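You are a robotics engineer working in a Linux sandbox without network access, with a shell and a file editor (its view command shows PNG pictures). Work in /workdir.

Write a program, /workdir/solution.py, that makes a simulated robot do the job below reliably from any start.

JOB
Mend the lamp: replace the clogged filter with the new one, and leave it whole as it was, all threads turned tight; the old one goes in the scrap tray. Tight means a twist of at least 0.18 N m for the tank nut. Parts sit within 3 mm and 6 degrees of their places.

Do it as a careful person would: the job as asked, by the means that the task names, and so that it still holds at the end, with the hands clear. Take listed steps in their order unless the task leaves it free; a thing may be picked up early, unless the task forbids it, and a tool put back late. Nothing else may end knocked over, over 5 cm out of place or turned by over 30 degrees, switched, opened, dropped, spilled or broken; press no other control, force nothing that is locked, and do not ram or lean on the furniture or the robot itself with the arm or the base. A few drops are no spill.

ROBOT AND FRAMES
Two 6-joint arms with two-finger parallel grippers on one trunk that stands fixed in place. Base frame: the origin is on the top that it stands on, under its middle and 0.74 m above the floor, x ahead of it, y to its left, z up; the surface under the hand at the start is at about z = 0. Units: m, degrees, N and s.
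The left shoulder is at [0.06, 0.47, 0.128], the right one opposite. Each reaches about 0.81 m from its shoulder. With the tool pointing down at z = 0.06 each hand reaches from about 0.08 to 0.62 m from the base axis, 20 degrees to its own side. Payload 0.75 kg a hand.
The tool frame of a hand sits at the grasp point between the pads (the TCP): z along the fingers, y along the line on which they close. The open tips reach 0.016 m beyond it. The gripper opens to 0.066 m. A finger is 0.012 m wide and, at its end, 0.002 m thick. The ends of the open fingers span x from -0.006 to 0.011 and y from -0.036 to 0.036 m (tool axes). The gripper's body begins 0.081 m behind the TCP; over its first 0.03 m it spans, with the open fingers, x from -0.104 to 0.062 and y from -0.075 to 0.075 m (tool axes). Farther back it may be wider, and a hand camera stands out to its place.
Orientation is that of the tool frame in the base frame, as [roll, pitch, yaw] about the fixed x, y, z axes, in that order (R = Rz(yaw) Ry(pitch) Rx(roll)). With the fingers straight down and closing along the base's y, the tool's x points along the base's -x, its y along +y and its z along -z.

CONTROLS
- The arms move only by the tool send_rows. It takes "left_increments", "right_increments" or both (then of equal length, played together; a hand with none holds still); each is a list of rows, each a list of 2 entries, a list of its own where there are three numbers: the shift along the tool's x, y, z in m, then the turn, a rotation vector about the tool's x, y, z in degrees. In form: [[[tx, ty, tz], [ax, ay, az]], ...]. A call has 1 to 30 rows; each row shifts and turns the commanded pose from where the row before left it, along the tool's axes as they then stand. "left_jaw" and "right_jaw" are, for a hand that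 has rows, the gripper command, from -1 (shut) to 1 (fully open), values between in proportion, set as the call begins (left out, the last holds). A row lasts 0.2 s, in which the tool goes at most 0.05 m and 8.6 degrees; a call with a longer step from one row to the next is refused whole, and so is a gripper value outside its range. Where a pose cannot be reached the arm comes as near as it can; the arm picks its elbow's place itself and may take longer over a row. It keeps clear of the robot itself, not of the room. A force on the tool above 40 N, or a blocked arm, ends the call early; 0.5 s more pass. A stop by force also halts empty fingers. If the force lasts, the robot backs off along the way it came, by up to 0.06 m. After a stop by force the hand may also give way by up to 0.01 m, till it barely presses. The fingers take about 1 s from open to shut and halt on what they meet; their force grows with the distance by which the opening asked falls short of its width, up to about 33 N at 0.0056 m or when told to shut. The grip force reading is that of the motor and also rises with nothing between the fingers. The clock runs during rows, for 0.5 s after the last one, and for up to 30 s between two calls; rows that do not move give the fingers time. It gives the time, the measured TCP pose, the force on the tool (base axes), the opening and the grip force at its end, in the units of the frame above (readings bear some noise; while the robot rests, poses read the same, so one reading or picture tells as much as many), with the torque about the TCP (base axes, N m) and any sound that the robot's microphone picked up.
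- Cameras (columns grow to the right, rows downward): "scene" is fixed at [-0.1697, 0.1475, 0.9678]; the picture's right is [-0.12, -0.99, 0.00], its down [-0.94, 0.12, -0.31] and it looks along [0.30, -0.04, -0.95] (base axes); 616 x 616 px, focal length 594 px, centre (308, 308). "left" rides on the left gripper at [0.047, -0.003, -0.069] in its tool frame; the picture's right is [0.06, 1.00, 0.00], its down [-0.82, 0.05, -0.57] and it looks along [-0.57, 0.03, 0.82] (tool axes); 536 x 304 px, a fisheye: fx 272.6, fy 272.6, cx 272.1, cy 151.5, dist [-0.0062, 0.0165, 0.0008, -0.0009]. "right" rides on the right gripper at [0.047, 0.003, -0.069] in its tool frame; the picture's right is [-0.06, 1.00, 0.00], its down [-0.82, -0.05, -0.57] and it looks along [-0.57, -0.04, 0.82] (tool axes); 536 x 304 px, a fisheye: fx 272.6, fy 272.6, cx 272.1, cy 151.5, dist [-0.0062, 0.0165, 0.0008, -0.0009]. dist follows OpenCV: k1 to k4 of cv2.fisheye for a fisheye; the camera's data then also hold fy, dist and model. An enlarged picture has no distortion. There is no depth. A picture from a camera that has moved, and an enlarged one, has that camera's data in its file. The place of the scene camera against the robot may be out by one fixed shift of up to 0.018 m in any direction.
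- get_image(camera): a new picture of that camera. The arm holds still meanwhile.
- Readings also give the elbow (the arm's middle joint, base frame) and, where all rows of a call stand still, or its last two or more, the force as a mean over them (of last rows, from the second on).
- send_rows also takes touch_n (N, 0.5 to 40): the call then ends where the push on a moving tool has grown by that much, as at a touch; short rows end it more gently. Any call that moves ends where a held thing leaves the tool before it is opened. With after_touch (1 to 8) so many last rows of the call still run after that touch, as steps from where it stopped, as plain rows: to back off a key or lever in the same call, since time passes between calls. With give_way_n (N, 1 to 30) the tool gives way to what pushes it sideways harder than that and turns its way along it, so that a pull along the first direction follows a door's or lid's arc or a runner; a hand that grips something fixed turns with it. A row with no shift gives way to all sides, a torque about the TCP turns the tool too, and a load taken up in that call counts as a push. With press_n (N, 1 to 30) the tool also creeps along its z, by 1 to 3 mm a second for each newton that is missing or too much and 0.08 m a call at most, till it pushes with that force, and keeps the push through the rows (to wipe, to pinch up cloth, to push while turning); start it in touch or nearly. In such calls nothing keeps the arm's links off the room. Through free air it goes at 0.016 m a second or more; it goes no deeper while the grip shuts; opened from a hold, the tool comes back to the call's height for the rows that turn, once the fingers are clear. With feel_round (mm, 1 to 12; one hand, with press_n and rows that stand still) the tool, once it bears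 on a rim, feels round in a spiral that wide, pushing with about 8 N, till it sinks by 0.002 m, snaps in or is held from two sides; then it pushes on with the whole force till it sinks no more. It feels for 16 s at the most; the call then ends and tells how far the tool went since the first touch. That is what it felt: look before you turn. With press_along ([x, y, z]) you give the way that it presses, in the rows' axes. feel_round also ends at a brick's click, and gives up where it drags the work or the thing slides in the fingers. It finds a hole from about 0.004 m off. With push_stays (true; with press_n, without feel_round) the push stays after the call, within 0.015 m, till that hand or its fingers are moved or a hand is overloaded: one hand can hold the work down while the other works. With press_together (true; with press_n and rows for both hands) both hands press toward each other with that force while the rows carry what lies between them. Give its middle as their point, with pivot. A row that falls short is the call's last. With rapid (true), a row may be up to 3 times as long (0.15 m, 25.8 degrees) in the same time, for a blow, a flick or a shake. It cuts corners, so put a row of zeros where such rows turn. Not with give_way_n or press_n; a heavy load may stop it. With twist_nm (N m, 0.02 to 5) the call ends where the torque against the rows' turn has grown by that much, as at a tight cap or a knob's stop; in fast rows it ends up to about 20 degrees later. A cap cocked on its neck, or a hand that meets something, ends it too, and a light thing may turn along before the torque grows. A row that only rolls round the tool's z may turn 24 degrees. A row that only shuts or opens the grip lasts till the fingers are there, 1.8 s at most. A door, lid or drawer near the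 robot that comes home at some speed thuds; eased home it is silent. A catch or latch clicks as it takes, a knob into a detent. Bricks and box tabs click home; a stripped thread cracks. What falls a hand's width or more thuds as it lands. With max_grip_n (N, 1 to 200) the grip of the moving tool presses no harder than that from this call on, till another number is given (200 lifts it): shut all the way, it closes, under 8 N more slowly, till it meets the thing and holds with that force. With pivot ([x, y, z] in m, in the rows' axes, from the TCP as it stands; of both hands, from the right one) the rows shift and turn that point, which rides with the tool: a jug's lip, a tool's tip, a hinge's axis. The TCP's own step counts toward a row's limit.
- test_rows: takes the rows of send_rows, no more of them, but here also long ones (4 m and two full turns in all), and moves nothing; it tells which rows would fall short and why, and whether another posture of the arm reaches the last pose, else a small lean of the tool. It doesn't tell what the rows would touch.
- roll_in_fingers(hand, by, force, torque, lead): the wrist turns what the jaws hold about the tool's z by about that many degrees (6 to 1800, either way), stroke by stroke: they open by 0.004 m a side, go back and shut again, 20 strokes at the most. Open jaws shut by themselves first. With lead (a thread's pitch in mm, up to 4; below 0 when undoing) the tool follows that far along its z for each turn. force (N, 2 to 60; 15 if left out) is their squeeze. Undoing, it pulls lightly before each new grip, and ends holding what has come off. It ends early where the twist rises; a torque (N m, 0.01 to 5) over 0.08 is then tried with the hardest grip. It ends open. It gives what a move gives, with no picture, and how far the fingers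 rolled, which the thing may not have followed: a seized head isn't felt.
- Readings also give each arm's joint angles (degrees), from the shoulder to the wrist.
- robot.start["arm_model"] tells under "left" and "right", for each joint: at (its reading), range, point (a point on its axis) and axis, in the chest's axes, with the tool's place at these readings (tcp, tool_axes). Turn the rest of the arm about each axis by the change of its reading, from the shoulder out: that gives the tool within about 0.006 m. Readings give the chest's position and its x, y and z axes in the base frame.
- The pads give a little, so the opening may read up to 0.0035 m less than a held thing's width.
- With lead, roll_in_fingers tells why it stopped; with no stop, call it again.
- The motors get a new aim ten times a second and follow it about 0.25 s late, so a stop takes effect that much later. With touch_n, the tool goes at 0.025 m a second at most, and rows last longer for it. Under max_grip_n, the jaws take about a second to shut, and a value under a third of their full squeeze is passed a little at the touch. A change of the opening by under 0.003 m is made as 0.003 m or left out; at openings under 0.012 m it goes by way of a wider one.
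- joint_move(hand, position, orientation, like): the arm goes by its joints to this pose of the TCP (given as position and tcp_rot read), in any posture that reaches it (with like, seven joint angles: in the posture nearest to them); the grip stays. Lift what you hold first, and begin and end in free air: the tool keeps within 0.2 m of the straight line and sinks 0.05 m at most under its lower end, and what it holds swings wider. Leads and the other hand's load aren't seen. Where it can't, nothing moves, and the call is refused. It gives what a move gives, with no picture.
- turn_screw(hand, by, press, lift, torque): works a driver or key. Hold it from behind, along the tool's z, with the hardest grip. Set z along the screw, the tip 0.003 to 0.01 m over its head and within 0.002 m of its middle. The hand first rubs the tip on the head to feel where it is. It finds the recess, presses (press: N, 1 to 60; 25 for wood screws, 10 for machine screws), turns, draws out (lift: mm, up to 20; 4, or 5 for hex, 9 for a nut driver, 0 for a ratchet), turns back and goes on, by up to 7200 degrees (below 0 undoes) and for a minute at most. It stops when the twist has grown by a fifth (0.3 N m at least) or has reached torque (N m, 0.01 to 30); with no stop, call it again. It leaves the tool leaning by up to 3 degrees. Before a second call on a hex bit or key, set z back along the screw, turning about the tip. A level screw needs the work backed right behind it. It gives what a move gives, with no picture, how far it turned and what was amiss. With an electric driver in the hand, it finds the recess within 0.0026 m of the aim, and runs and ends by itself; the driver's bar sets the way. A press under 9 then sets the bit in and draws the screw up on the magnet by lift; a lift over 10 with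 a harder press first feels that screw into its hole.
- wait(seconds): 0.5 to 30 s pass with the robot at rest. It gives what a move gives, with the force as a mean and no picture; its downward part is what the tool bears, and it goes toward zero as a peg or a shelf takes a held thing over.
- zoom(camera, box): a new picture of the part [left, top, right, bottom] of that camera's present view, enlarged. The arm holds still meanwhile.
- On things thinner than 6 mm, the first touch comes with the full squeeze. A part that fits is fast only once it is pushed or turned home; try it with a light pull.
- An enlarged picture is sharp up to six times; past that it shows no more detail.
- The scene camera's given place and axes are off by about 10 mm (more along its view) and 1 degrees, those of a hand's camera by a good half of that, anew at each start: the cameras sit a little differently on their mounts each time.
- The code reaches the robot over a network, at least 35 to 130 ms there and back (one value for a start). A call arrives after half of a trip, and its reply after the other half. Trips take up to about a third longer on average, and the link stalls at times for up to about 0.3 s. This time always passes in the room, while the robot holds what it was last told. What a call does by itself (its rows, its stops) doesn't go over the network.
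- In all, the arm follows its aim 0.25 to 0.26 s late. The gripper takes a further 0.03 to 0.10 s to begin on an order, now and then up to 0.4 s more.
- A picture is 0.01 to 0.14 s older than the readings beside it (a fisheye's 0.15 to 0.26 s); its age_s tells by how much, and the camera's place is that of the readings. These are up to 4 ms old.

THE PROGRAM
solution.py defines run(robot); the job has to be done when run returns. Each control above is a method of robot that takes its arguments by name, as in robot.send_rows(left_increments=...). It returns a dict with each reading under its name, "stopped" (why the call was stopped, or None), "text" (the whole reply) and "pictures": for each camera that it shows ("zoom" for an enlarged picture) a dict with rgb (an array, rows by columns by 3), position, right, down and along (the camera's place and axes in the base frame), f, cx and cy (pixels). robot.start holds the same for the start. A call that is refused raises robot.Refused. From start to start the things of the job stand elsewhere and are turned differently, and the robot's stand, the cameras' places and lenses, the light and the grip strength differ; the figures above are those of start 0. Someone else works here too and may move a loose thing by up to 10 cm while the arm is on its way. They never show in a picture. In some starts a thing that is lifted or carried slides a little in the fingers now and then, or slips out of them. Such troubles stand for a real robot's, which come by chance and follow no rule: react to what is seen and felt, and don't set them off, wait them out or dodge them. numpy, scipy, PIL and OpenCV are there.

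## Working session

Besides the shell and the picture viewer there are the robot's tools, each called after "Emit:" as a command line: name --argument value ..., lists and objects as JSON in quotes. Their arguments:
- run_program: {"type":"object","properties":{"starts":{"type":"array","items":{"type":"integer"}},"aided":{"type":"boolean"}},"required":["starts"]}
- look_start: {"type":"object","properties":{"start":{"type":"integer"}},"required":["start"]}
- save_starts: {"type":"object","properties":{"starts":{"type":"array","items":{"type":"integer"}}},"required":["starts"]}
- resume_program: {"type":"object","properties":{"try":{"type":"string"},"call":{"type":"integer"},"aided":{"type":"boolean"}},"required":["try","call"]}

Start 0 reads:
t: 0.0
left_position: [0.3084, 0.1755, 0.2999]
left_tcp_rot: [179.4, -0.4, -180.0]
left_force: [-0.2, 1.1, -1.1]
left_torque: [-0.02, -0.04, 0.0]
left_grip_width: 0.066
left_grasp_force: 0.1
left_joint angles: [49.9, 7.8, 0.0, 66.3, 0.0, 106.7, 49.8]
left_elbow: [0.1242, 0.394, 0.4168]
right_position: [0.3475, -0.0709, 0.2602]
right_tcp_rot: [-179.4, -0.4, -179.9]
right_force: [0.5, -1.7, -0.1]
right_torque: [0.0, 0.01, 0.04]
right_grip_width: 0.066
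right_grasp_force: 0.1
right_joint angles: [54.2, 34.4, 0.0, 32.5, 0.0, 113.9, 54.1]
right_elbow: [0.1879, -0.293, 0.3419]
chest position: [0.0001, -0.0001, 0.128]
chest axes: [[1.0, 0.0004, 0.0], [-0.0004, 1.0, 0.0], [0.0, 0.0, 1.0]]
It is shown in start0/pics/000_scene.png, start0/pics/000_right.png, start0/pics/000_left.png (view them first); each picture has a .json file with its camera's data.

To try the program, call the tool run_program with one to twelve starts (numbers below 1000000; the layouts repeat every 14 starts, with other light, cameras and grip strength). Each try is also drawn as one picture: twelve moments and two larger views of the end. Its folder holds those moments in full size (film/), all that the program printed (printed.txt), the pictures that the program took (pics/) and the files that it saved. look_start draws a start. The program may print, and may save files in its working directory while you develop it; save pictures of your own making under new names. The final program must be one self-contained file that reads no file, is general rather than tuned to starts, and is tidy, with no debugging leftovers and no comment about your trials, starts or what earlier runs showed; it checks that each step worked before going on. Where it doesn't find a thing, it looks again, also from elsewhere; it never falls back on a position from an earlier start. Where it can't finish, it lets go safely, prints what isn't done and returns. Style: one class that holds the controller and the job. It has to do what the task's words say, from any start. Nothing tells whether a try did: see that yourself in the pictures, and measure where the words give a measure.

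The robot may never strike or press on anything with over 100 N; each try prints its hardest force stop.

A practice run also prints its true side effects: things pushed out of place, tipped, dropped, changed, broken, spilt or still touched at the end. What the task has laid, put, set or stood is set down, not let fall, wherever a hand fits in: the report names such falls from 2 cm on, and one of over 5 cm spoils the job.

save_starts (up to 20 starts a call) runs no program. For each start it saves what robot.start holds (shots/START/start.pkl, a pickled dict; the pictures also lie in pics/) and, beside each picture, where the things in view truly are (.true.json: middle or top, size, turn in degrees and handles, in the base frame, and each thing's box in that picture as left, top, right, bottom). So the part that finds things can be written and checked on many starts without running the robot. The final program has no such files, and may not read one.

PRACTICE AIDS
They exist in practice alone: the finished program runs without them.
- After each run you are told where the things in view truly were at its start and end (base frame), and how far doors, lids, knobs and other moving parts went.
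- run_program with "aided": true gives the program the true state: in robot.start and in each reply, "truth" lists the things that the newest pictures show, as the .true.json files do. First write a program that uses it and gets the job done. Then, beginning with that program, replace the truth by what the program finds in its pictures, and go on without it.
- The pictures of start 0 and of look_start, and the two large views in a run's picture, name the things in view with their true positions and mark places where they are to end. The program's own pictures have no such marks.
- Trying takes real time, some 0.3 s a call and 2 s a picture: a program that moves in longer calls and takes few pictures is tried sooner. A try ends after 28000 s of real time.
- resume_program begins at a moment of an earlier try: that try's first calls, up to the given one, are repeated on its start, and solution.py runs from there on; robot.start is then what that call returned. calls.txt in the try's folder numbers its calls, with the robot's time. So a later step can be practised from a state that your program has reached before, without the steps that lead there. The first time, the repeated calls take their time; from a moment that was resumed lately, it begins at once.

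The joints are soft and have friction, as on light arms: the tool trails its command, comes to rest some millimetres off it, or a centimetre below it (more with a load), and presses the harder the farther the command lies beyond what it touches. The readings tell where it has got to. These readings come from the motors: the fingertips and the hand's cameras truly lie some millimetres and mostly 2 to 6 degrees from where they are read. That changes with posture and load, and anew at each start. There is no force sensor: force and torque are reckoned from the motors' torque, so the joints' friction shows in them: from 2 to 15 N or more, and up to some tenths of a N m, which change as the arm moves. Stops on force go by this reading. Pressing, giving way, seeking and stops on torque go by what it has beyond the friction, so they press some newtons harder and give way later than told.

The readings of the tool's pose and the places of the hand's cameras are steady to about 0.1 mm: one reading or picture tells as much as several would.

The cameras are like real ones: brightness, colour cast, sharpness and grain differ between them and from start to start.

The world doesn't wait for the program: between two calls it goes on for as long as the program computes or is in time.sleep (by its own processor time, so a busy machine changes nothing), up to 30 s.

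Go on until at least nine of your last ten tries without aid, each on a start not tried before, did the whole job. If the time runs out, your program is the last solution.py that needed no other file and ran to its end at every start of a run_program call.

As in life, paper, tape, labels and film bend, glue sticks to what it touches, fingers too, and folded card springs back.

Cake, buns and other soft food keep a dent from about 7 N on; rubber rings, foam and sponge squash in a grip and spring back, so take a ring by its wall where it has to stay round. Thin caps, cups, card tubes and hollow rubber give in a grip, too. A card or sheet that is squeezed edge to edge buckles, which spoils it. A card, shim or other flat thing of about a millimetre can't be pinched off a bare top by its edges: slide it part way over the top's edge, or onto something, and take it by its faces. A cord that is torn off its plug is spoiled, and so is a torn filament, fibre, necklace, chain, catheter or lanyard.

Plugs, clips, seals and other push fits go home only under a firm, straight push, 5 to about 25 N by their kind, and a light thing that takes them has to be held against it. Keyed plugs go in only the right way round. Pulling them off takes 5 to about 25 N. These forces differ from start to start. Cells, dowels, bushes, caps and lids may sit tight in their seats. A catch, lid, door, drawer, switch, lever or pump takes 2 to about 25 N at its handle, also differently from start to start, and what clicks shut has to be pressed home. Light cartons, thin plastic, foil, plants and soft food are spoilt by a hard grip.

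```bash
cd /workdir; ls -la . start0 start0/pics; cat start0/pics/*.json; nproc; python3 --version
```

```text
.:
total 16
drwxr-xr-x  4 agent agent 4096 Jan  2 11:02 .
drwxr-xr-x 22 root  root  4096 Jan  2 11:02 ..
drwxr-xr-x  2 agent agent 4096 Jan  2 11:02 pics
drwxr-xr-x  3 agent agent 4096 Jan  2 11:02 start0

start0:
total 12
drwxr-xr-x 3 agent agent 4096 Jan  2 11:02 .
drwxr-xr-x 4 agent agent 4096 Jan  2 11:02 ..
drwxr-xr-x 2 agent agent 4096 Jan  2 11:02 pics

start0/pics:
total 984
drwxr-xr-x 2 agent agent   4096 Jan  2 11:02 .
drwxr-xr-x 3 agent agent   4096 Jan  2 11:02 ..
-rw-r--r-- 1 agent agent    275 Jan  1  1970 000_left.json
-rw-r--r-- 1 agent agent 254007 Jan  1  1970 000_left.png
-rw-r--r-- 1 agent agent    276 Jan  1  1970 000_right.json
-rw-r--r-- 1 agent agent 231819 Jan  1  1970 000_right.png
-rw-r--r-- 1 agent agent    199 Jan  1  1970 000_scene.json
-rw-r--r-- 1 agent agent 492486 Jan  1  1970 000_scene.png
{"position": [0.2619, 0.1723, 0.3698], "right": [-0.0592, 0.9981, 0.0122], "down": [0.8217, 0.0418, 0.5683], "along": [0.5668, 0.0437, -0.8227], "f": 272.6, "cx": 272.1, "cy": 151.5, "fy": 272.6, "dist": [-0.0062, 0.0165, 0.0008, -0.0009], "model": "fisheye", "age_s": 0.245}{"position": [0.2996, -0.0677, 0.329], "right": [0.0587, 0.9982, -0.0106], "down": [0.8217, -0.0423, 0.5683], "along": [0.5669, -0.0422, -0.8227], "f": 272.6, "cx": 272.1, "cy": 151.5, "fy": 272.6, "dist": [-0.0062, 0.0165, 0.0008, -0.0009], "model": "fisheye", "age_s": 0.22}{"position": [-0.1697, 0.1475, 0.9678], "right": [-0.1217, -0.9926, 0.0], "down": [-0.945, 0.1158, -0.3058], "along": [0.3035, -0.0372, -0.9521], "f": 594.4, "cx": 308.0, "cy": 308.0, "age_s": 0.079}2
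Python 3.13.15
```

View /workdir/start0/pics/000_scene.png

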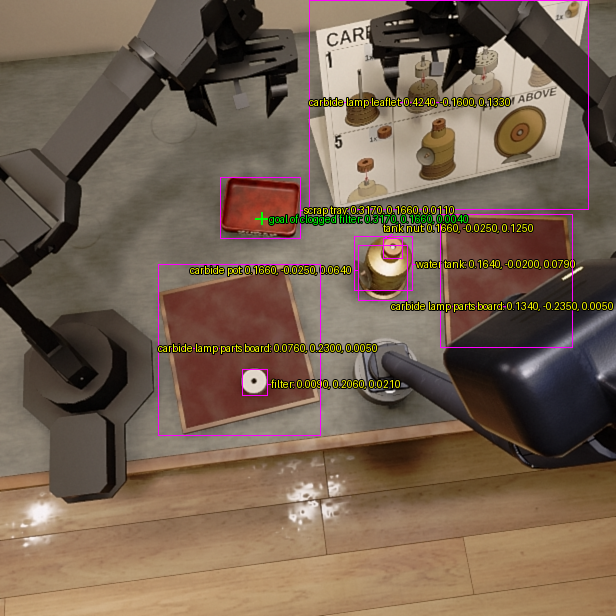

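View /workdir/start0/pics/000_right.png

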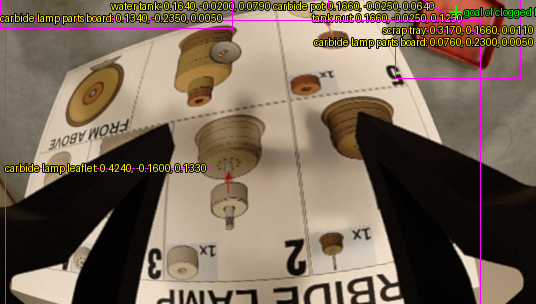

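View /workdir/start0/pics/000_left.png

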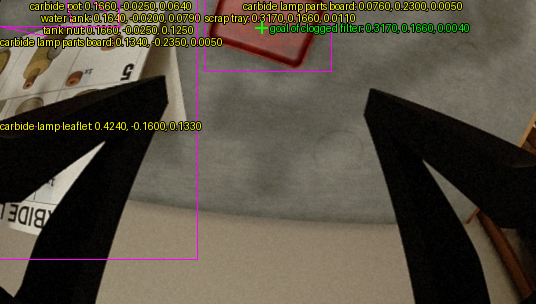

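Emit:
save_starts --starts '[0,1,2,3,4,5,6,7,8,9,10,11,12,13]'

```text
shots/0: start.pkl, pics/000_scene.true.json, pics/000_right.true.json, pics/000_left.true.json
shots/1: start.pkl, pics/000_scene.true.json, pics/000_right.true.json, pics/000_left.true.json
shots/2: start.pkl, pics/000_scene.true.json, pics/000_right.true.json, pics/000_left.true.json
shots/3: start.pkl, pics/000_scene.true.json, pics/000_right.true.json, pics/000_left.true.json
shots/4: start.pkl, pics/000_scene.true.json, pics/000_right.true.json, pics/000_left.true.json
shots/5: start.pkl, pics/000_scene.true.json, pics/000_right.true.json, pics/000_left.true.json
shots/6: start.pkl, pics/000_scene.true.json, pics/000_right.true.json, pics/000_left.true.json
shots/7: start.pkl, pics/000_scene.true.json, pics/000_right.true.json, pics/000_left.true.json
shots/8: start.pkl, pics/000_scene.true.json, pics/000_right.true.json, pics/000_left.true.json
shots/9: start.pkl, pics/000_scene.true.json, pics/000_right.true.json, pics/000_left.true.json
shots/10: start.pkl, pics/000_scene.true.json, pics/000_right.true.json, pics/000_left.true.json
shots/11: start.pkl, pics/000_scene.true.json, pics/000_right.true.json, pics/000_left.true.json
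shots/12: start.pkl, pics/000_scene.true.json, pics/000_right.true.json, pics/000_left.true.json
shots/13: start.pkl, pics/000_scene.true.json, pics/000_right.true.json, pics/000_left.true.json
```

```bash
cd /workdir; ls -R shots | head -30; ls pics; cat shots/0/*/*scene*.true.json shots/0/*scene*.true.json
```

```text
shots:
0
1
10
11
12
13
2
3
4
5
6
7
8
9

shots/0:
pics
start.pkl

shots/0/pics:
000_left.json
000_left.png
000_left.true.json
000_right.json
000_right.png
000_right.true.json
000_scene.json
000_scene.png
000_scene.true.json
{"time_s": 0.0, "things": [{"name": "carbide pot", "centre": [0.166, -0.025, 0.064], "size": [0.082, 0.082, 0.128], "yaw": -160.0, "tilt": 0, "foot_top_z": [0.0, 0.128], "box": [358, 245, 407, 300]}, {"name": "filter", "centre": [0.009, 0.206, 0.021], "size": [0.038, 0.038, 0.022], "yaw": -47.0, "tilt": 0, "foot_top_z": [0.01, 0.032], "box": [242, 369, 267, 395]}, {"name": "water tank", "centre": [0.164, -0.02, 0.079], "size": [0.072, 0.083, 0.078], "yaw": -160.0, "tilt": 0, "foot_top_z": [0.04, 0.118], "box": [354, 236, 412, 290]}, {"name": "tank nut", "centre": [0.166, -0.025, 0.125], "size": [0.028, 0.028, 0.014], "yaw": -160.0, "tilt": 0, "foot_top_z": [0.118, 0.132], "box": [383, 238, 402, 258]}, {"name": "scrap tray", "top": [0.317, 0.166, 0.004], "size": [0.12, 0.09], "yaw": -103.0}, {"name": "carbide lamp leaflet", "centre": [0.424, -0.16, 0.133], "size": [0.42, 0.193, 0.265], "yaw": -83.0, "tilt": 0, "foot_top_z": [0.0, 0.265], "box": [309, 0, 588, 209]}, {"name": "scrap tray", "centre": [0.317, 0.166, 0.011], "size": [0.13, 0.1, 0.022], "yaw": -103.0, "tilt": 0, "foot_top_z": [0.0, 0.022], "box": [220, 177, 300, 238]}, {"name": "carbide lamp parts board", "centre": [0.134, -0.235, 0.005], "size": [0.22, 0.24, 0.01], "yaw": -99.0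, "tilt": 0, "foot_top_z": [0.0, 0.01], "box": [440, 214, 572, 347]}, {"name": "carbide lamp parts board", "centre": [0.076, 0.23, 0.005], "size": [0.22, 0.24, 0.01], "yaw": -83.0, "tilt": 0, "foot_top_z": [0.0, 0.01], "box": [158, 264, 320, 435]}]}cat: 'shots/0/*scene*.true.json': No such file or directory
```

```bash
cd /workdir; cat > mont.py <<'E'
import sys
from PIL import Image, ImageDraw
def mont(files,out,cols=4,scale=1.0,labels=None):
    ims=[Image.open(f).convert('RGB') if isinstance(f,str) else Image.fromarray(f) for f in files]
    ims=[i.resize((int(i.width*scale),int(i.height*scale)),Image.LANCZOS) for i in ims]
    w=max(i.width for i in ims);h=max(i.height for i in ims)
    rows=(len(ims)+cols-1)//cols
    M=Image.new('RGB',(w*cols,h*rows))
    d=ImageDraw.Draw(M)
    for k,i in enumerate(ims):
        M.paste(i,((k%cols)*w,(k//cols)*h))
        t=labels[k] if labels else (files[k][-40:] if isinstance(files[k],str) else str(k))
        d.text(((k%cols)*w+3,(k//cols)*h+3),t,fill=(0,255,255))
    M.save(out)
if __name__=='__main__':
    mont(sys.argv[4:],sys.argv[1],int(sys.argv[2]),float(sys.argv[3]))
E
python3 mont.py m1.png 3 1 shots/{0,1,2,3,4,5}/pics/000_scene.png
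python3 mont.py m2.png 3 1 shots/{6,7,8,9,10,11}/pics/000_scene.png
python3 - <<'E'
import json,pickle
for s in range(14):
    t=json.load(open(f'shots/{s}/pics/000_scene.true.json'))
    print(s)
    for th in t['things']:
        print('   ',th['name'],th.get('centre',th.get('top')),th['size'],th['yaw'])
d=pickle.load(open('shots/0/start.pkl','rb'))
for k,v in d.items():
    if k!='pictures': print(k,v)
E
```

```text
0
    carbide pot [0.166, -0.025, 0.064] [0.082, 0.082, 0.128] -160.0
    filter [0.009, 0.206, 0.021] [0.038, 0.038, 0.022] -47.0
    water tank [0.164, -0.02, 0.079] [0.072, 0.083, 0.078] -160.0
    tank nut [0.166, -0.025, 0.125] [0.028, 0.028, 0.014] -160.0
    scrap tray [0.317, 0.166, 0.004] [0.12, 0.09] -103.0
    carbide lamp leaflet [0.424, -0.16, 0.133] [0.42, 0.193, 0.265] -83.0
    scrap tray [0.317, 0.166, 0.011] [0.13, 0.1, 0.022] -103.0
    carbide lamp parts board [0.134, -0.235, 0.005] [0.22, 0.24, 0.01] -99.0
    carbide lamp parts board [0.076, 0.23, 0.005] [0.22, 0.24, 0.01] -83.0
1
    carbide pot [0.172, -0.031, 0.064] [0.082, 0.082, 0.128] -85.0
    filter [0.145, 0.126, 0.019] [0.038, 0.038, 0.022] -49.0
    water tank [0.166, -0.031, 0.079] [0.072, 0.083, 0.078] -85.0
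    tank nut [0.172, -0.031, 0.125] [0.028, 0.028, 0.014] -85.0
    scrap tray [0.321, 0.165, 0.004] [0.12, 0.09] -101.0
    carbide lamp leaflet [0.394, -0.153, 0.133] [0.42, 0.193, 0.265] -79.0
    scrap tray [0.321, 0.165, 0.011] [0.13, 0.1, 0.022] -101.0
    carbide lamp parts board [0.099, 0.245, 0.005] [0.22, 0.24, 0.01] -93.0
    carbide lamp parts board [0.099, -0.254, 0.005] [0.22, 0.24, 0.01] -101.0
2
    carbide pot [0.171, 0.02, 0.064] [0.082, 0.082, 0.128] -95.0
    filter [0.085, 0.22, 0.021] [0.038, 0.038, 0.022] -28.0
    water tank [0.166, 0.02, 0.079] [0.072, 0.083, 0.078] -95.0
    tank nut [0.171, 0.02, 0.125] [0.028, 0.028, 0.014] -95.0
    scrap tray [0.301, 0.19, 0.004] [0.12, 0.09] -79.0
    scrap tray [0.301, 0.19, 0.011] [0.13, 0.1, 0.022] -79.0
    carbide lamp leaflet [0.429, -0.184, 0.133] [0.42, 0.193, 0.265] -92.0
    carbide lamp parts board [0.066, 0.231, 0.005] [0.22, 0.24, 0.01] -70.0
    carbide lamp parts board [0.046, -0.203, 0.005] [0.22, 0.24, 0.01] -86.0
3
    carbide pot [0.136, 0.006, 0.064] [0.082, 0.082, 0.128] -82.0
    filter [0.092, 0.194, 0.021] [0.038, 0.038, 0.022] -60.0
    water tank [0.131, 0.005, 0.079] [0.072, 0.083, 0.078] -82.0
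    tank nut [0.136, 0.006, 0.125] [0.028, 0.028, 0.014] -82.0
    scrap tray [0.319, 0.258, 0.004] [0.12, 0.09] -82.0
    scrap tray [0.319, 0.258, 0.011] [0.13, 0.1, 0.022] -82.0
    carbide lamp parts board [0.101, 0.226, 0.005] [0.22, 0.24, 0.01] -98.0
4
    carbide pot [0.169, 0.006, 0.064] [0.082, 0.082, 0.128] -22.0
    filter [0.053, 0.131, 0.018] [0.038, 0.038, 0.022] 35.0
    water tank [0.167, 0.001, 0.079] [0.072, 0.083, 0.078] -22.0
    tank nut [0.169, 0.006, 0.125] [0.028, 0.028, 0.014] -22.0
    scrap tray [0.32, 0.18, 0.004] [0.12, 0.09] -104.0
    carbide lamp leaflet [0.369, -0.144, 0.133] [0.42, 0.193, 0.265] -93.0
    scrap tray [0.32, 0.18, 0.011] [0.13, 0.1, 0.022] -104.0
    carbide lamp parts board [0.085, 0.25, 0.005] [0.22, 0.24, 0.01] -90.0
    carbide lamp parts board [0.092, -0.25, 0.005] [0.22, 0.24, 0.01] -91.0
5
    carbide pot [0.156, -0.057, 0.064] [0.082, 0.082, 0.128] -87.0
    filter [0.013, 0.145, 0.021] [0.038, 0.038, 0.022] 134.0
    water tank [0.151, -0.057, 0.079] [0.072, 0.083, 0.078] -87.0
    tank nut [0.156, -0.057, 0.125] [0.028, 0.028, 0.014] -87.0
    scrap tray [0.246, 0.193, 0.004] [0.12, 0.09] -89.0
    carbide lamp leaflet [0.328, -0.187, 0.133] [0.42, 0.193, 0.265] -88.0
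    scrap tray [0.246, 0.193, 0.011] [0.13, 0.1, 0.022] -89.0
    carbide lamp parts board [0.017, 0.2, 0.005] [0.22, 0.24, 0.01] -86.0
    carbide lamp parts board [0.06, -0.242, 0.005] [0.22, 0.24, 0.01] -86.0
6
    carbide pot [0.199, -0.015, 0.064] [0.082, 0.082, 0.128] -84.0
    filter [0.079, 0.167, 0.021] [0.038, 0.038, 0.022] 167.0
    water tank [0.194, -0.016, 0.079] [0.072, 0.083, 0.078] -84.0
    tank nut [0.199, -0.015, 0.125] [0.028, 0.028, 0.014] -84.0
    scrap tray [0.286, 0.246, 0.004] [0.12, 0.09] -96.0
    carbide lamp leaflet [0.404, -0.136, 0.133] [0.42, 0.193, 0.265] -97.0
    scrap tray [0.286, 0.246, 0.011] [0.13, 0.1, 0.022] -96.0
    carbide lamp parts board [0.064, 0.215, 0.005] [0.22, 0.24, 0.01] -100.0
    carbide lamp parts board [0.1, -0.213, 0.005] [0.22, 0.24, 0.01] -102.0
7
    carbide pot [0.189, -0.047, 0.064] [0.082, 0.082, 0.128] -95.0
    filter [0.038, 0.173, 0.021] [0.038, 0.038, 0.022] -8.0
    water tank [0.183, -0.047, 0.079] [0.072, 0.083, 0.078] -95.0
    tank nut [0.189, -0.047, 0.125] [0.028, 0.028, 0.014] -95.0
    scrap tray [0.314, 0.174, 0.004] [0.12, 0.09] -81.0
    carbide lamp leaflet [0.437, -0.142, 0.133] [0.42, 0.193, 0.265] -85.0
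    scrap tray [0.314, 0.174, 0.011] [0.13, 0.1, 0.022] -81.0
    carbide lamp parts board [0.136, -0.229, 0.005] [0.22, 0.24, 0.01] -85.0
    carbide lamp parts board [0.065, 0.231, 0.005] [0.22, 0.24, 0.01] -110.0
8
    carbide pot [0.199, 0.018, 0.064] [0.082, 0.082, 0.128] -25.0
    filter [0.028, 0.198, 0.021] [0.038, 0.038, 0.022] 174.0
    water tank [0.197, 0.013, 0.079] [0.072, 0.083, 0.078] -25.0
    tank nut [0.199, 0.018, 0.125] [0.028, 0.028, 0.014] -25.0
    scrap tray [0.293, 0.214, 0.004] [0.12, 0.09] -88.0
    carbide lamp leaflet [0.433, -0.138, 0.133] [0.42, 0.193, 0.265] -83.0
    scrap tray [0.293, 0.214, 0.011] [0.13, 0.1, 0.022] -88.0
    carbide lamp parts board [0.131, -0.243, 0.005] [0.22, 0.24, 0.01] -100.0
    carbide lamp parts board [0.069, 0.243, 0.005] [0.22, 0.24, 0.01] -100.0
9
    carbide pot [0.133, -0.013, 0.064] [0.082, 0.082, 0.128] -68.0
    filter [0.105, 0.133, 0.021] [0.038, 0.038, 0.022] 114.0
    water tank [0.128, -0.015, 0.079] [0.072, 0.083, 0.078] -68.0
    tank nut [0.133, -0.013, 0.125] [0.028, 0.028, 0.014] -68.0
    scrap tray [0.314, 0.204, 0.004] [0.12, 0.09] -109.0
    carbide lamp leaflet [0.418, -0.173, 0.133] [0.42, 0.193, 0.265] -86.0
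    scrap tray [0.314, 0.204, 0.011] [0.13, 0.1, 0.022] -109.0
    carbide lamp parts board [0.088, 0.2, 0.005] [0.22, 0.24, 0.01] -78.0
    carbide lamp parts board [0.146, -0.23, 0.005] [0.22, 0.24, 0.01] -99.0
10
    carbide pot [0.175, 0.055, 0.064] [0.082, 0.082, 0.128] -62.0
    filter [0.004, 0.246, 0.021] [0.038, 0.038, 0.022] 142.0
    water tank [0.17, 0.053, 0.079] [0.072, 0.083, 0.078] -62.0
    tank nut [0.175, 0.055, 0.125] [0.028, 0.028, 0.014] -62.0
    scrap tray [0.298, 0.208, 0.004] [0.12, 0.09] -99.0
    scrap tray [0.298, 0.208, 0.011] [0.13, 0.1, 0.022] -99.0
    carbide lamp leaflet [0.389, -0.145, 0.133] [0.42, 0.193, 0.265] -81.0
    carbide lamp parts board [0.072, 0.247, 0.005] [0.22, 0.24, 0.01] -89.0
11
    carbide pot [0.115, -0.058, 0.064] [0.082, 0.082, 0.128] -102.0
    filter [0.148, 0.139, 0.021] [0.038, 0.038, 0.022] -145.0
    water tank [0.11, -0.057, 0.079] [0.072, 0.083, 0.078] -102.0
    tank nut [0.115, -0.058, 0.125] [0.028, 0.028, 0.014] -102.0
    scrap tray [0.349, 0.203, 0.004] [0.12, 0.09] -119.0
    carbide lamp leaflet [0.488, -0.143, 0.133] [0.42, 0.193, 0.265] -83.0
    scrap tray [0.349, 0.203, 0.011] [0.13, 0.1, 0.022] -119.0
    carbide lamp parts board [0.196, -0.254, 0.005] [0.22, 0.24, 0.01] -98.0
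    carbide lamp parts board [0.107, 0.21, 0.005] [0.22, 0.24, 0.01] -89.0
12
    carbide pot [0.189, -0.022, 0.064] [0.082, 0.082, 0.128] -71.0
    filter [0.115, 0.136, 0.021] [0.038, 0.038, 0.022] 35.0
    water tank [0.184, -0.024, 0.079] [0.072, 0.083, 0.078] -71.0
    tank nut [0.189, -0.022, 0.125] [0.028, 0.028, 0.014] -71.0
    scrap tray [0.296, 0.231, 0.004] [0.12, 0.09] -102.0
    carbide lamp leaflet [0.431, -0.157, 0.133] [0.42, 0.193, 0.265] -96.0
    scrap tray [0.296, 0.231, 0.011] [0.13, 0.1, 0.022] -102.0
    carbide lamp parts board [0.072, 0.208, 0.005] [0.22, 0.24, 0.01] -83.0
    carbide lamp parts board [0.13, -0.249, 0.005] [0.22, 0.24, 0.01] -85.0
13
    carbide pot [0.103, 0.067, 0.064] [0.082, 0.082, 0.128] -92.0
    filter [0.036, 0.231, 0.021] [0.038, 0.038, 0.022] -128.0
    water tank [0.098, 0.067, 0.079] [0.072, 0.083, 0.078] -92.0
    tank nut [0.103, 0.067, 0.125] [0.028, 0.028, 0.014] -92.0
    scrap tray [0.301, 0.179, 0.004] [0.12, 0.09] -90.0
    scrap tray [0.301, 0.179, 0.011] [0.13, 0.1, 0.022] -90.0
    carbide lamp parts board [0.093, 0.249, 0.005] [0.22, 0.24, 0.01] -88.0
    carbide lamp leaflet [0.408, -0.151, 0.133] [0.42, 0.193, 0.265] -85.0
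    carbide lamp parts board [0.119, -0.222, 0.005] [0.22, 0.24, 0.01] -113.0
stopped None
text t: 0.0
left_position: [0.3084, 0.1755, 0.2999]
left_tcp_rot: [179.4, -0.4, -180.0]
left_force: [-0.2, 1.1, -1.1]
left_torque: [-0.02, -0.04, 0.0]
left_grip_width: 0.066
left_grasp_force: 0.1
left_joint angles: [49.9, 7.8, 0.0, 66.3, 0.0, 106.7, 49.8]
left_elbow: [0.1242, 0.394, 0.4168]
right_position: [0.3475, -0.0709, 0.2602]
right_tcp_rot: [-179.4, -0.4, -179.9]
right_force: [0.5, -1.7, -0.1]
right_torque: [0.0, 0.01, 0.04]
right_grip_width: 0.066
right_grasp_force: 0.1
right_joint angles: [54.2, 34.4, 0.0, 32.5, 0.0, 113.9, 54.1]
right_elbow: [0.1879, -0.293, 0.3419]
chest position: [0.0001, -0.0001, 0.128]
chest axes: [[1.0, 0.0004, 0.0], [-0.0004, 1.0, 0.0], [0.0, 0.0, 1.0]]
t 0.0
left_position [0.3084, 0.1755, 0.2999]
left_tcp_rot [179.4, -0.4, -180.0]
left_force [-0.2, 1.1, -1.1]
left_torque [-0.02, -0.04, 0.0]
left_grip_width 0.066
left_grasp_force 0.1
left_joint angles [49.9, 7.8, 0.0, 66.3, 0.0, 106.7, 49.8]
left_elbow [0.1242, 0.394, 0.4168]
right_position [0.3475, -0.0709, 0.2602]
right_tcp_rot [-179.4, -0.4, -179.9]
right_force [0.5, -1.7, -0.1]
right_torque [0.0, 0.01, 0.04]
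right_grip_width 0.066
right_grasp_force 0.1
right_joint angles [54.2, 34.4, 0.0, 32.5, 0.0, 113.9, 54.1]
right_elbow [0.1879, -0.293, 0.3419]
chest position [0.0001, -0.0001, 0.128]
chest axes [[1.0, 0.0004, 0.0], [-0.0004, 1.0, 0.0], [0.0, 0.0, 1.0]]
arm_model {'left': {'at': [49.88, 7.76, 0.01, 66.27, -0.02, 106.72, 49.83], 'range': [[-175.0, 175.0], [-104.0, 70.0], [0.0, 0.0], [2.0, 178.0], [-175.0, 175.0], [-105.0, 126.0], [-175.0, 175.0]], 'point': [[0.06, 0.47, -0.048], [0.06, 0.47, 0.0], [0.06, 0.47, 0.0], [0.1241, 0.3939, 0.2892], [0.248, 0.2469, 0.3443], [0.31, 0.1733, 0.3718], [0.3091, 0.1744, 0.267]], 'axis': [[0.0, 0.0, -1.0], [0.7647, 0.6444, 0.0], [0.0, 0.0, 0.0], [0.7647, 0.6444, 0.0], [-0.6195, 0.7352, -0.2751], [0.7646, 0.6445, 0.0004], [0.0082, -0.0103, 0.9999]], 'slides': [False, False, False, False, False, False, False], 'tcp': [0.3084, 0.1754, 0.172], 'tool_axes': [[-1.0, 0.0, 0.0074], [0.0, 0.9999, 0.0103], [-0.0074, 0.0103, -0.9999]]}, 'right': {'at': [54.22, 34.4, 0.0, 32.45, -0.01, 113.94, 54.1], 'range': [[-175.0, 175.0], [-104.0, 70.0], [0.0, 0.0], [2.0, 178.0], [-175.0, 175.0], [-105.0, 126.0], [-175.0, 175.0]], 'point': [[0.06, -0.47, -0.048], [0.06, -0.47, 0.0], [0.06, -0.47, 0.0], [0.1878, -0.2926, 0.2139], [0.2953, -0.1434, 0.2925], [0.3491, -0.0688, 0.3319], [0.3482, -0.07, 0.2271]], 'axis': [[0.0, 0.0, 1.0], [-0.8113, 0.5846, 0.0], [0.0, 0.0, 0.0], [-0.8113, 0.5846, 0.0], [0.5376, 0.746, 0.3931], [-0.8113, 0.5847, -0.0002], [-0.0079, -0.0113, -0.9999]], 'slides': [False, False, False, False, False, False, False], 'tcp': [0.3476, -0.0711, 0.1321], 'tool_axes': [[-1.0, -0.0013, 0.0072], [-0.0014, 0.9999, -0.0113], [-0.0072, -0.0113, -0.9999]]}}
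```

View /workdir/m1.png

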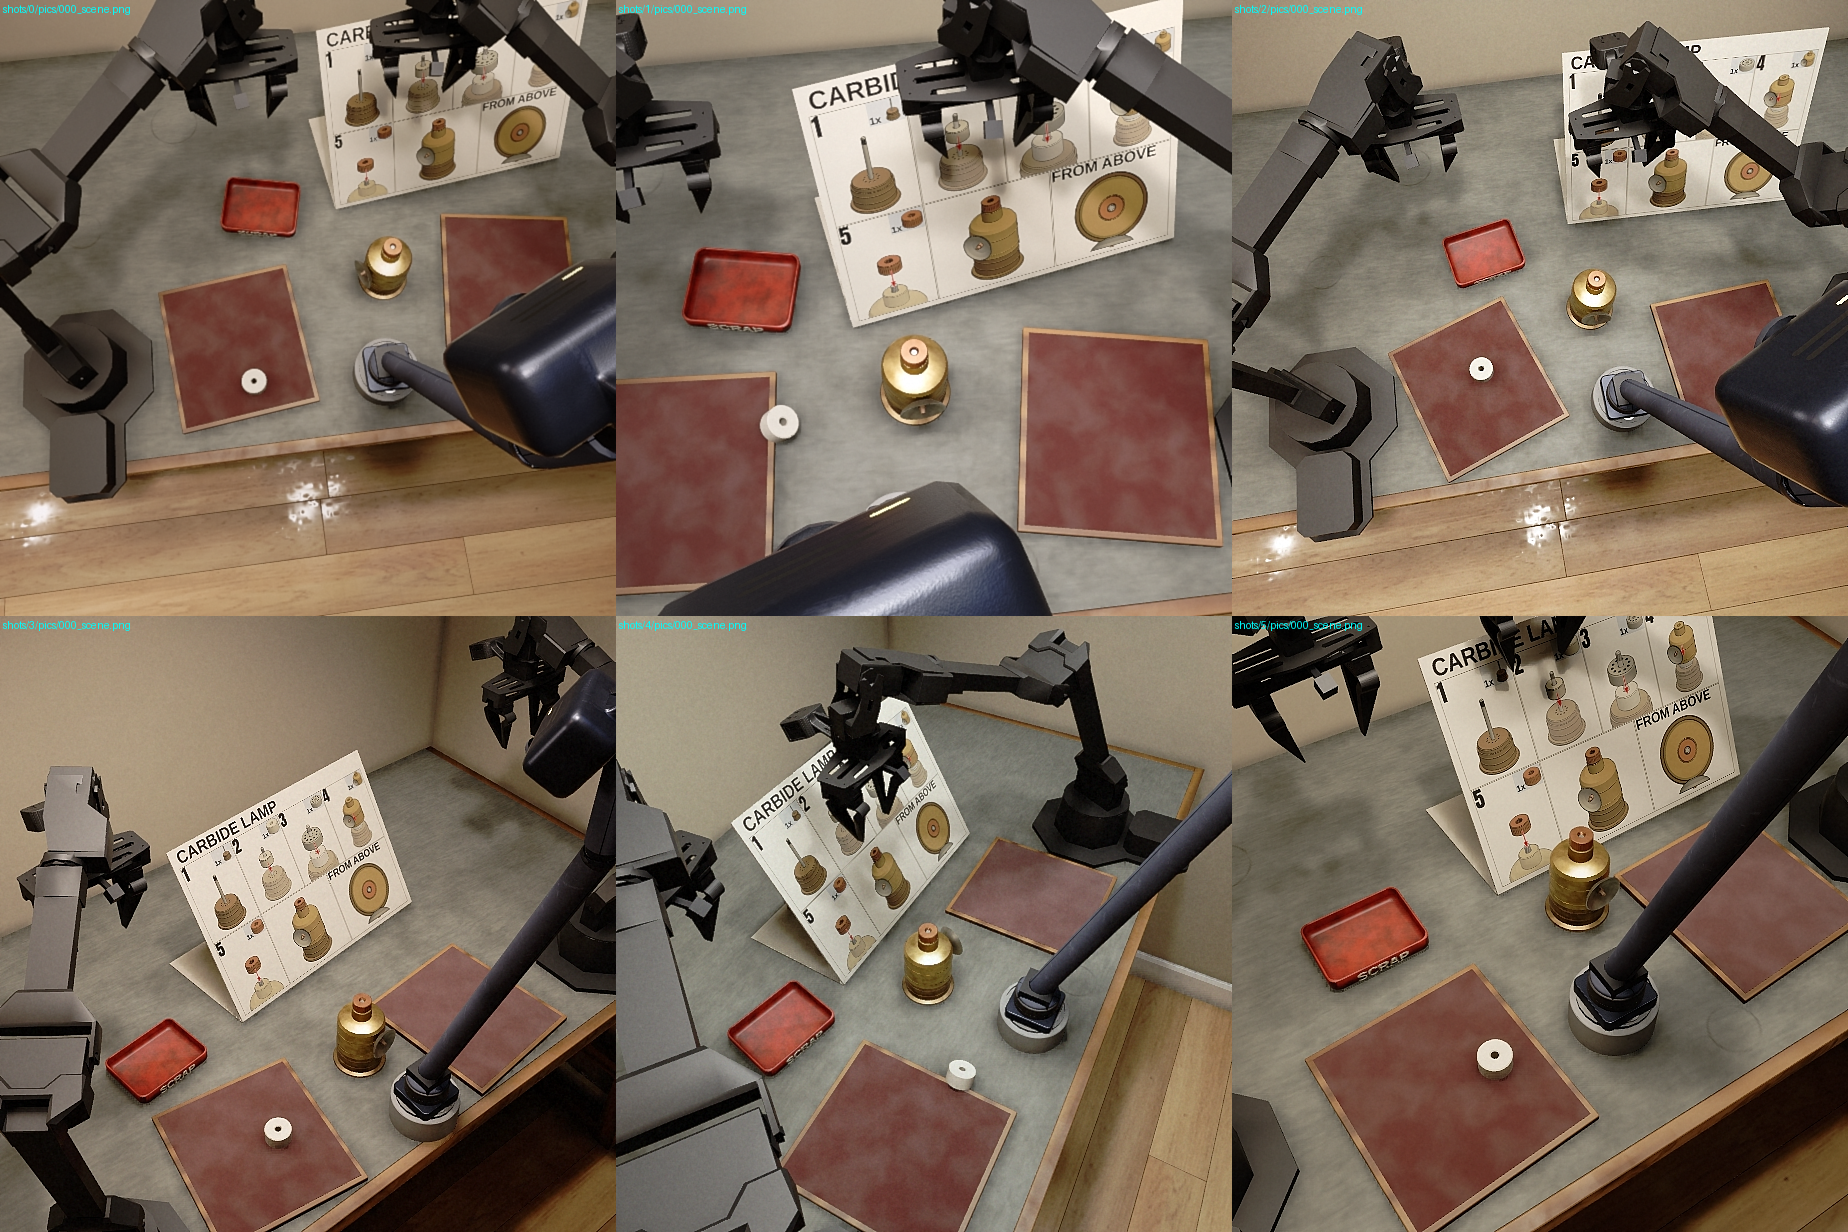

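View /workdir/m2.png

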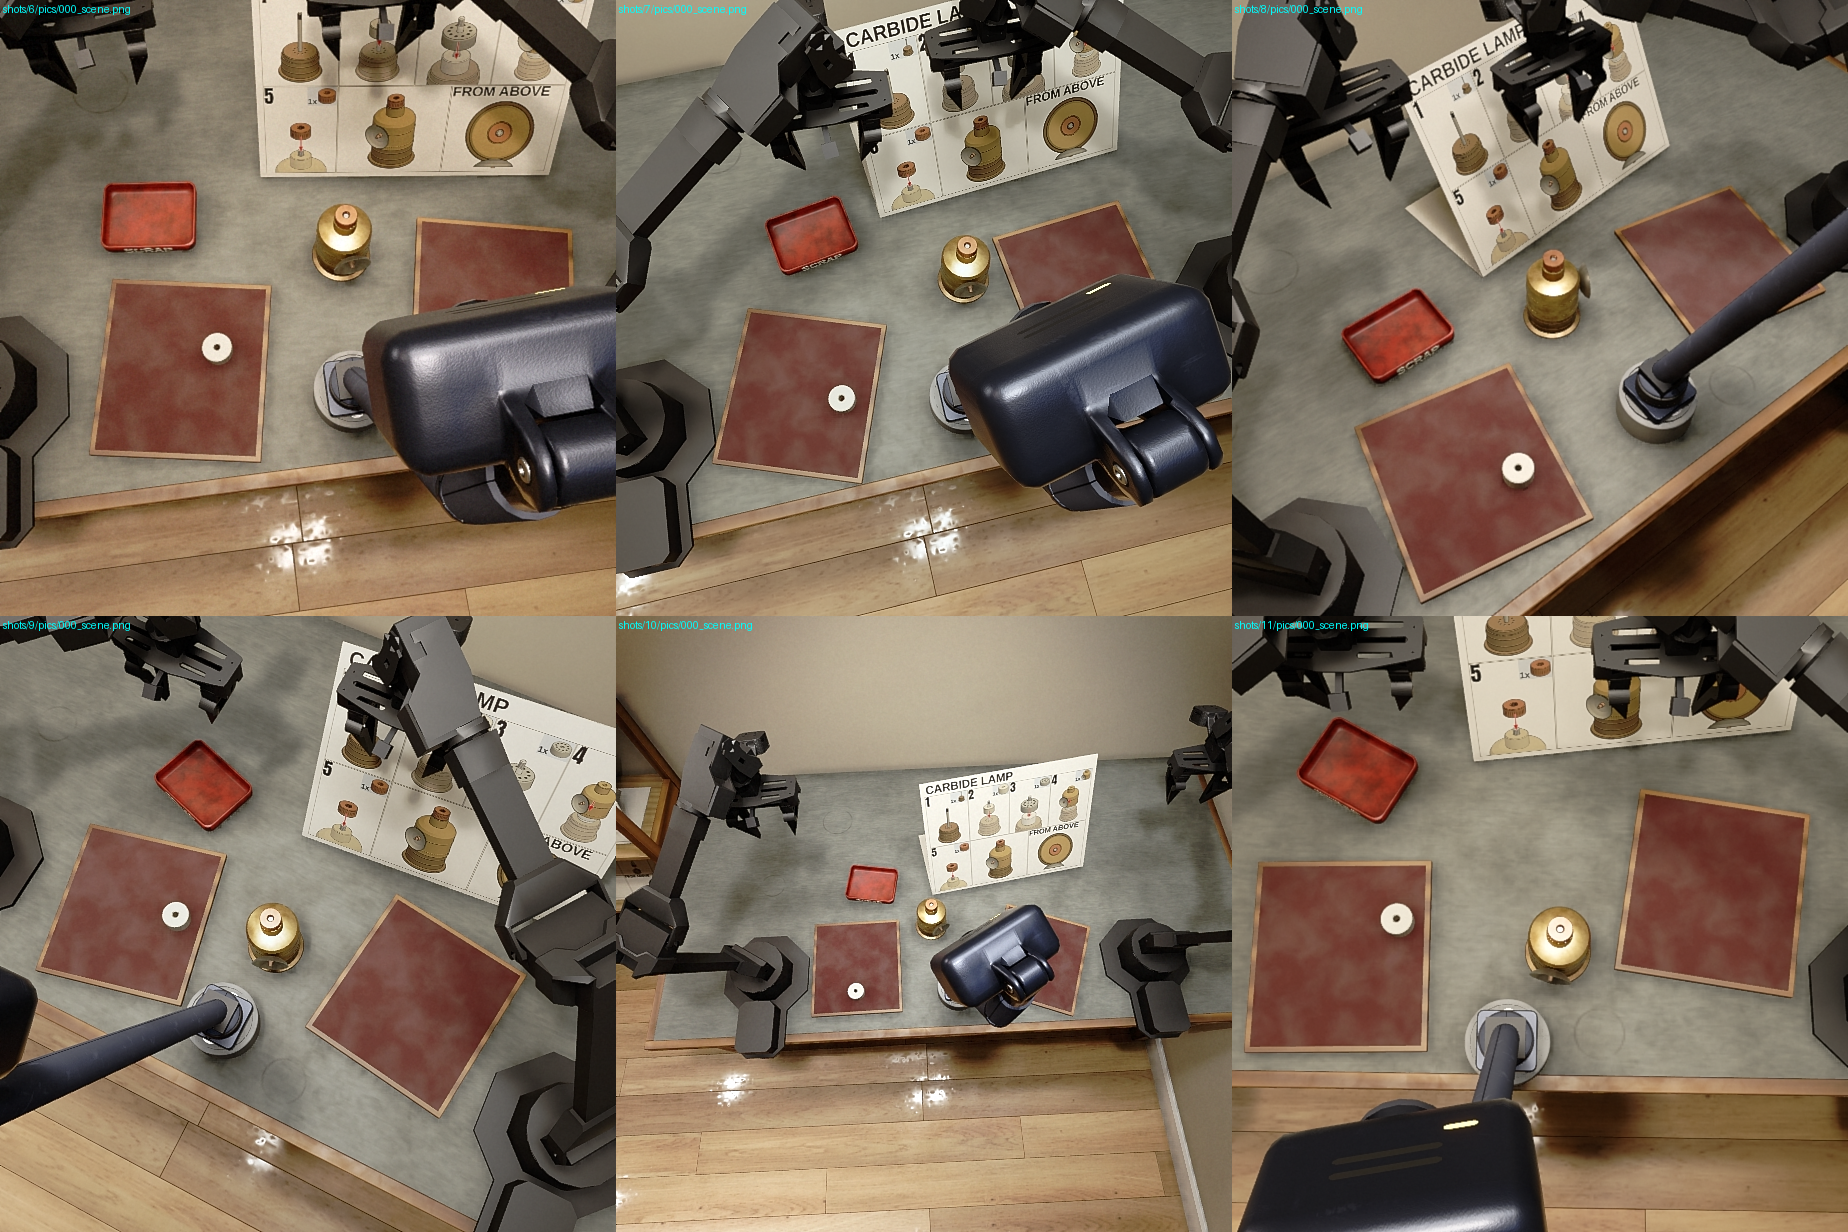

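```bash
cd /workdir; cat > solution.py <<'E'
def run(robot):
    for box in ([160,130,420,410],[170,200,300,330],[270,160,400,290],[190,290,320,420],[300,210,430,340],[310,365,410,465],[240,475,320,555]):
        r=robot.zoom(camera='scene',box=box)
        p=r['pictures']['zoom']
        print({k:(v if k!='rgb' else v.shape) for k,v in p.items()})
    print(r['text'])
    print(robot.start.get('truth'))
    print([m for m in dir(robot) if not m.startswith('_')])
E
```

```text
(no output)
```

Emit:
run_program --starts '[3]' --aided true

```text
start 3: the program ran to its end; ended at 1 s after 7 calls; force stops 0; side effects: none; picture: runs/002_start3/film.png
truly, at the start (base frame, m): carbide pot middle [0.136, 0.006, 0.064], turned -82.0 degrees; filter middle [0.092, 0.194, 0.021], turned -60.0 degrees; water tank middle [0.131, 0.005, 0.079], turned -82.0 degrees; tank nut middle [0.136, 0.006, 0.125], turned -82.0 degrees; scrap tray top [0.319, 0.258, 0.004], turned -82.0 degrees; scrap tray middle [0.319, 0.258, 0.011], turned -82.0 degrees; carbide lamp parts board middle [0.101, 0.226, 0.005], turned -98.0 degrees
truly, at the end (base frame, m): carbide pot middle [0.136, 0.006, 0.064], turned -82.0 degrees; filter middle [0.092, 0.194, 0.021], turned -60.0 degrees; water tank middle [0.131, 0.005, 0.079], turned -82.0 degrees; tank nut middle [0.136, 0.006, 0.125], turned -82.0 degrees; scrap tray top [0.319, 0.258, 0.004], turned -82.0 degrees; scrap tray middle [0.319, 0.258, 0.011], turned -82.0 degrees; carbide lamp parts board middle [0.101, 0.226, 0.005], turned -98.0 degrees
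4, -0.7905,  0.    ]), 'down': array([-0.5405,  0.4187, -0.7298]), 'along': array([ 0.5769, -0.4469, -0.6837]), 'f': 4009.8, 'cx': 653.9, 'cy': 511.8, 'age_s': 0.046, 'rgb': (616, 616, 3)}
{'position': array([-0.4915,  0.5816,  1.0451]), 'right': array([-0.6124, -0.7905,  0.    ]), 'down': array([-0.5405,  0.4187, -0.7298]), 'along': array([ 0.5769, -0.4469, -0.6837]), 'f': 4009.8, 'cx': 180.1, 'cy': 701.3, 'age_s': 0.036, 'rgb': (616, 616, 3)}
{'position': array([-0.4915,  0.5816,  1.0451]), 'right': array([-0.6124, -0.7905,  0.    ]), 'down': array([-0.5405,  0.4187, -0.7298]), 'along': array([ 0.5769, -0.4469, -0.6837]), 'f': 4009.8, 'cx': 559.1, 'cy': 85.3, 'age_s': 0.056, 'rgb': (616, 616, 3)}
{'position': array([-0.4915,  0.5816,  1.0451]), 'right': array([-0.6124, -0.7905,  0.    ]), 'down': array([-0.5405,  0.4187, -0.7298]), 'along': array([ 0.5769, -0.4469, -0.6837]), 'f': 4009.8, 'cx': 37.9, 'cy': 464.4, 'age_s': 0.056, 'rgb': (616, 616, 3)}
{'position': array([-0.4915,  0.5816,  1.0451]), 'right': array([-0.6124, -0.7905,  0.    ]), 'down': array([-0.5405,  0.4187, -0.7298]), 'along': array([ 0.5769, -0.4469, -0.6837]), 'f': 5212.7, 'cx': -12.3, 'cy': -351.1, 'age_s': 0.056, 'rgb': (616, 616, 3)}
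{'position': array([-0.4915,  0.5816,  1.0451]), 'right': array([-0.6124, -0.7905,  0.    ]), 'down': array([-0.5405,  0.4187, -0.7298]), 'along': array([ 0.5769, -0.4469, -0.6837]), 'f': 6515.9, 'cx': 523.6, 'cy': -1285.9, 'age_s': 0.056, 'rgb': (616, 616, 3)}
7.70 times; it has an f, cx and cy of its own
[{'name': 'carbide pot', 'centre': [0.136, 0.006, 0.064], 'size': [0.082, 0.082, 0.128], 'yaw': -82.0, 'tilt': 0, 'foot_top_z': [0.0, 0.128]}, {'name': 'filter', 'centre': [0.092, 0.194, 0.021], 'size': [0.038, 0.038, 0.022], 'yaw': -60.0, 'tilt': 0, 'foot_top_z': [0.01, 0.032]}, {'name': 'water tank', 'centre': [0.131, 0.005, 0.079], 'size': [0.072, 0.083, 0.078], 'yaw': -82.0, 'tilt': 0, 'foot_top_z': [0.04, 0.118]}, {'name': 'tank nut', 'centre': [0.136, 0.006, 0.125], 'size': [0.028, 0.028, 0.014], 'yaw': -82.0, 'tilt': 0, 'foot_top_z': [0.118, 0.132]}, {'name': 'scrap tray', 'top': [0.319, 0.258, 0.004], 'size': [0.12, 0.09], 'yaw': -82.0}, {'name': 'scrap tray', 'centre': [0.319, 0.258, 0.011], 'size': [0.13, 0.1, 0.022], 'yaw': -82.0, 'tilt': 0, 'foot_top_z': [0.0, 0.022]}, {'name': 'carbide lamp parts board', 'centre': [0.101, 0.226, 0.005], 'size': [0.22, 0.24, 0.01], 'yaw': -98.0, 'tilt': 0, 'foot_top_z': [0.0, 0.01]}]
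['Refused', 'start']
```

```bash
cd /workdir; ls -R runs/002_start3; cat runs/002_start3/calls.txt; python3 mont.py m1.png 3 1 runs/002_start3/pics/*zoom*.png
```

```text
runs/002_start3:
calls.txt
film
film.png
pics
printed.txt
solution.py

runs/002_start3/film:
00_0s.png
01_0s.png
02_0s.png
03_0s.png
04_0s.png
05_0s.png
06_1s.png
07_1s.png
08_1s.png
09_1s.png
10_1s.png
11_1s.png

runs/002_start3/pics:
000_left.json
000_left.png
000_right.json
000_right.png
000_scene.json
000_scene.png
001_zoom.json
001_zoom.png
002_zoom.json
002_zoom.png
003_zoom.json
003_zoom.png
004_zoom.json
004_zoom.png
005_zoom.json
005_zoom.png
006_zoom.json
006_zoom.png
007_zoom.json
007_zoom.png
1 0.1 s zoom
2 0.2 s zoom
3 0.3 s zoom
4 0.4 s zoom
5 0.5 s zoom
6 0.6 s zoom
7 0.7 s zoom
```

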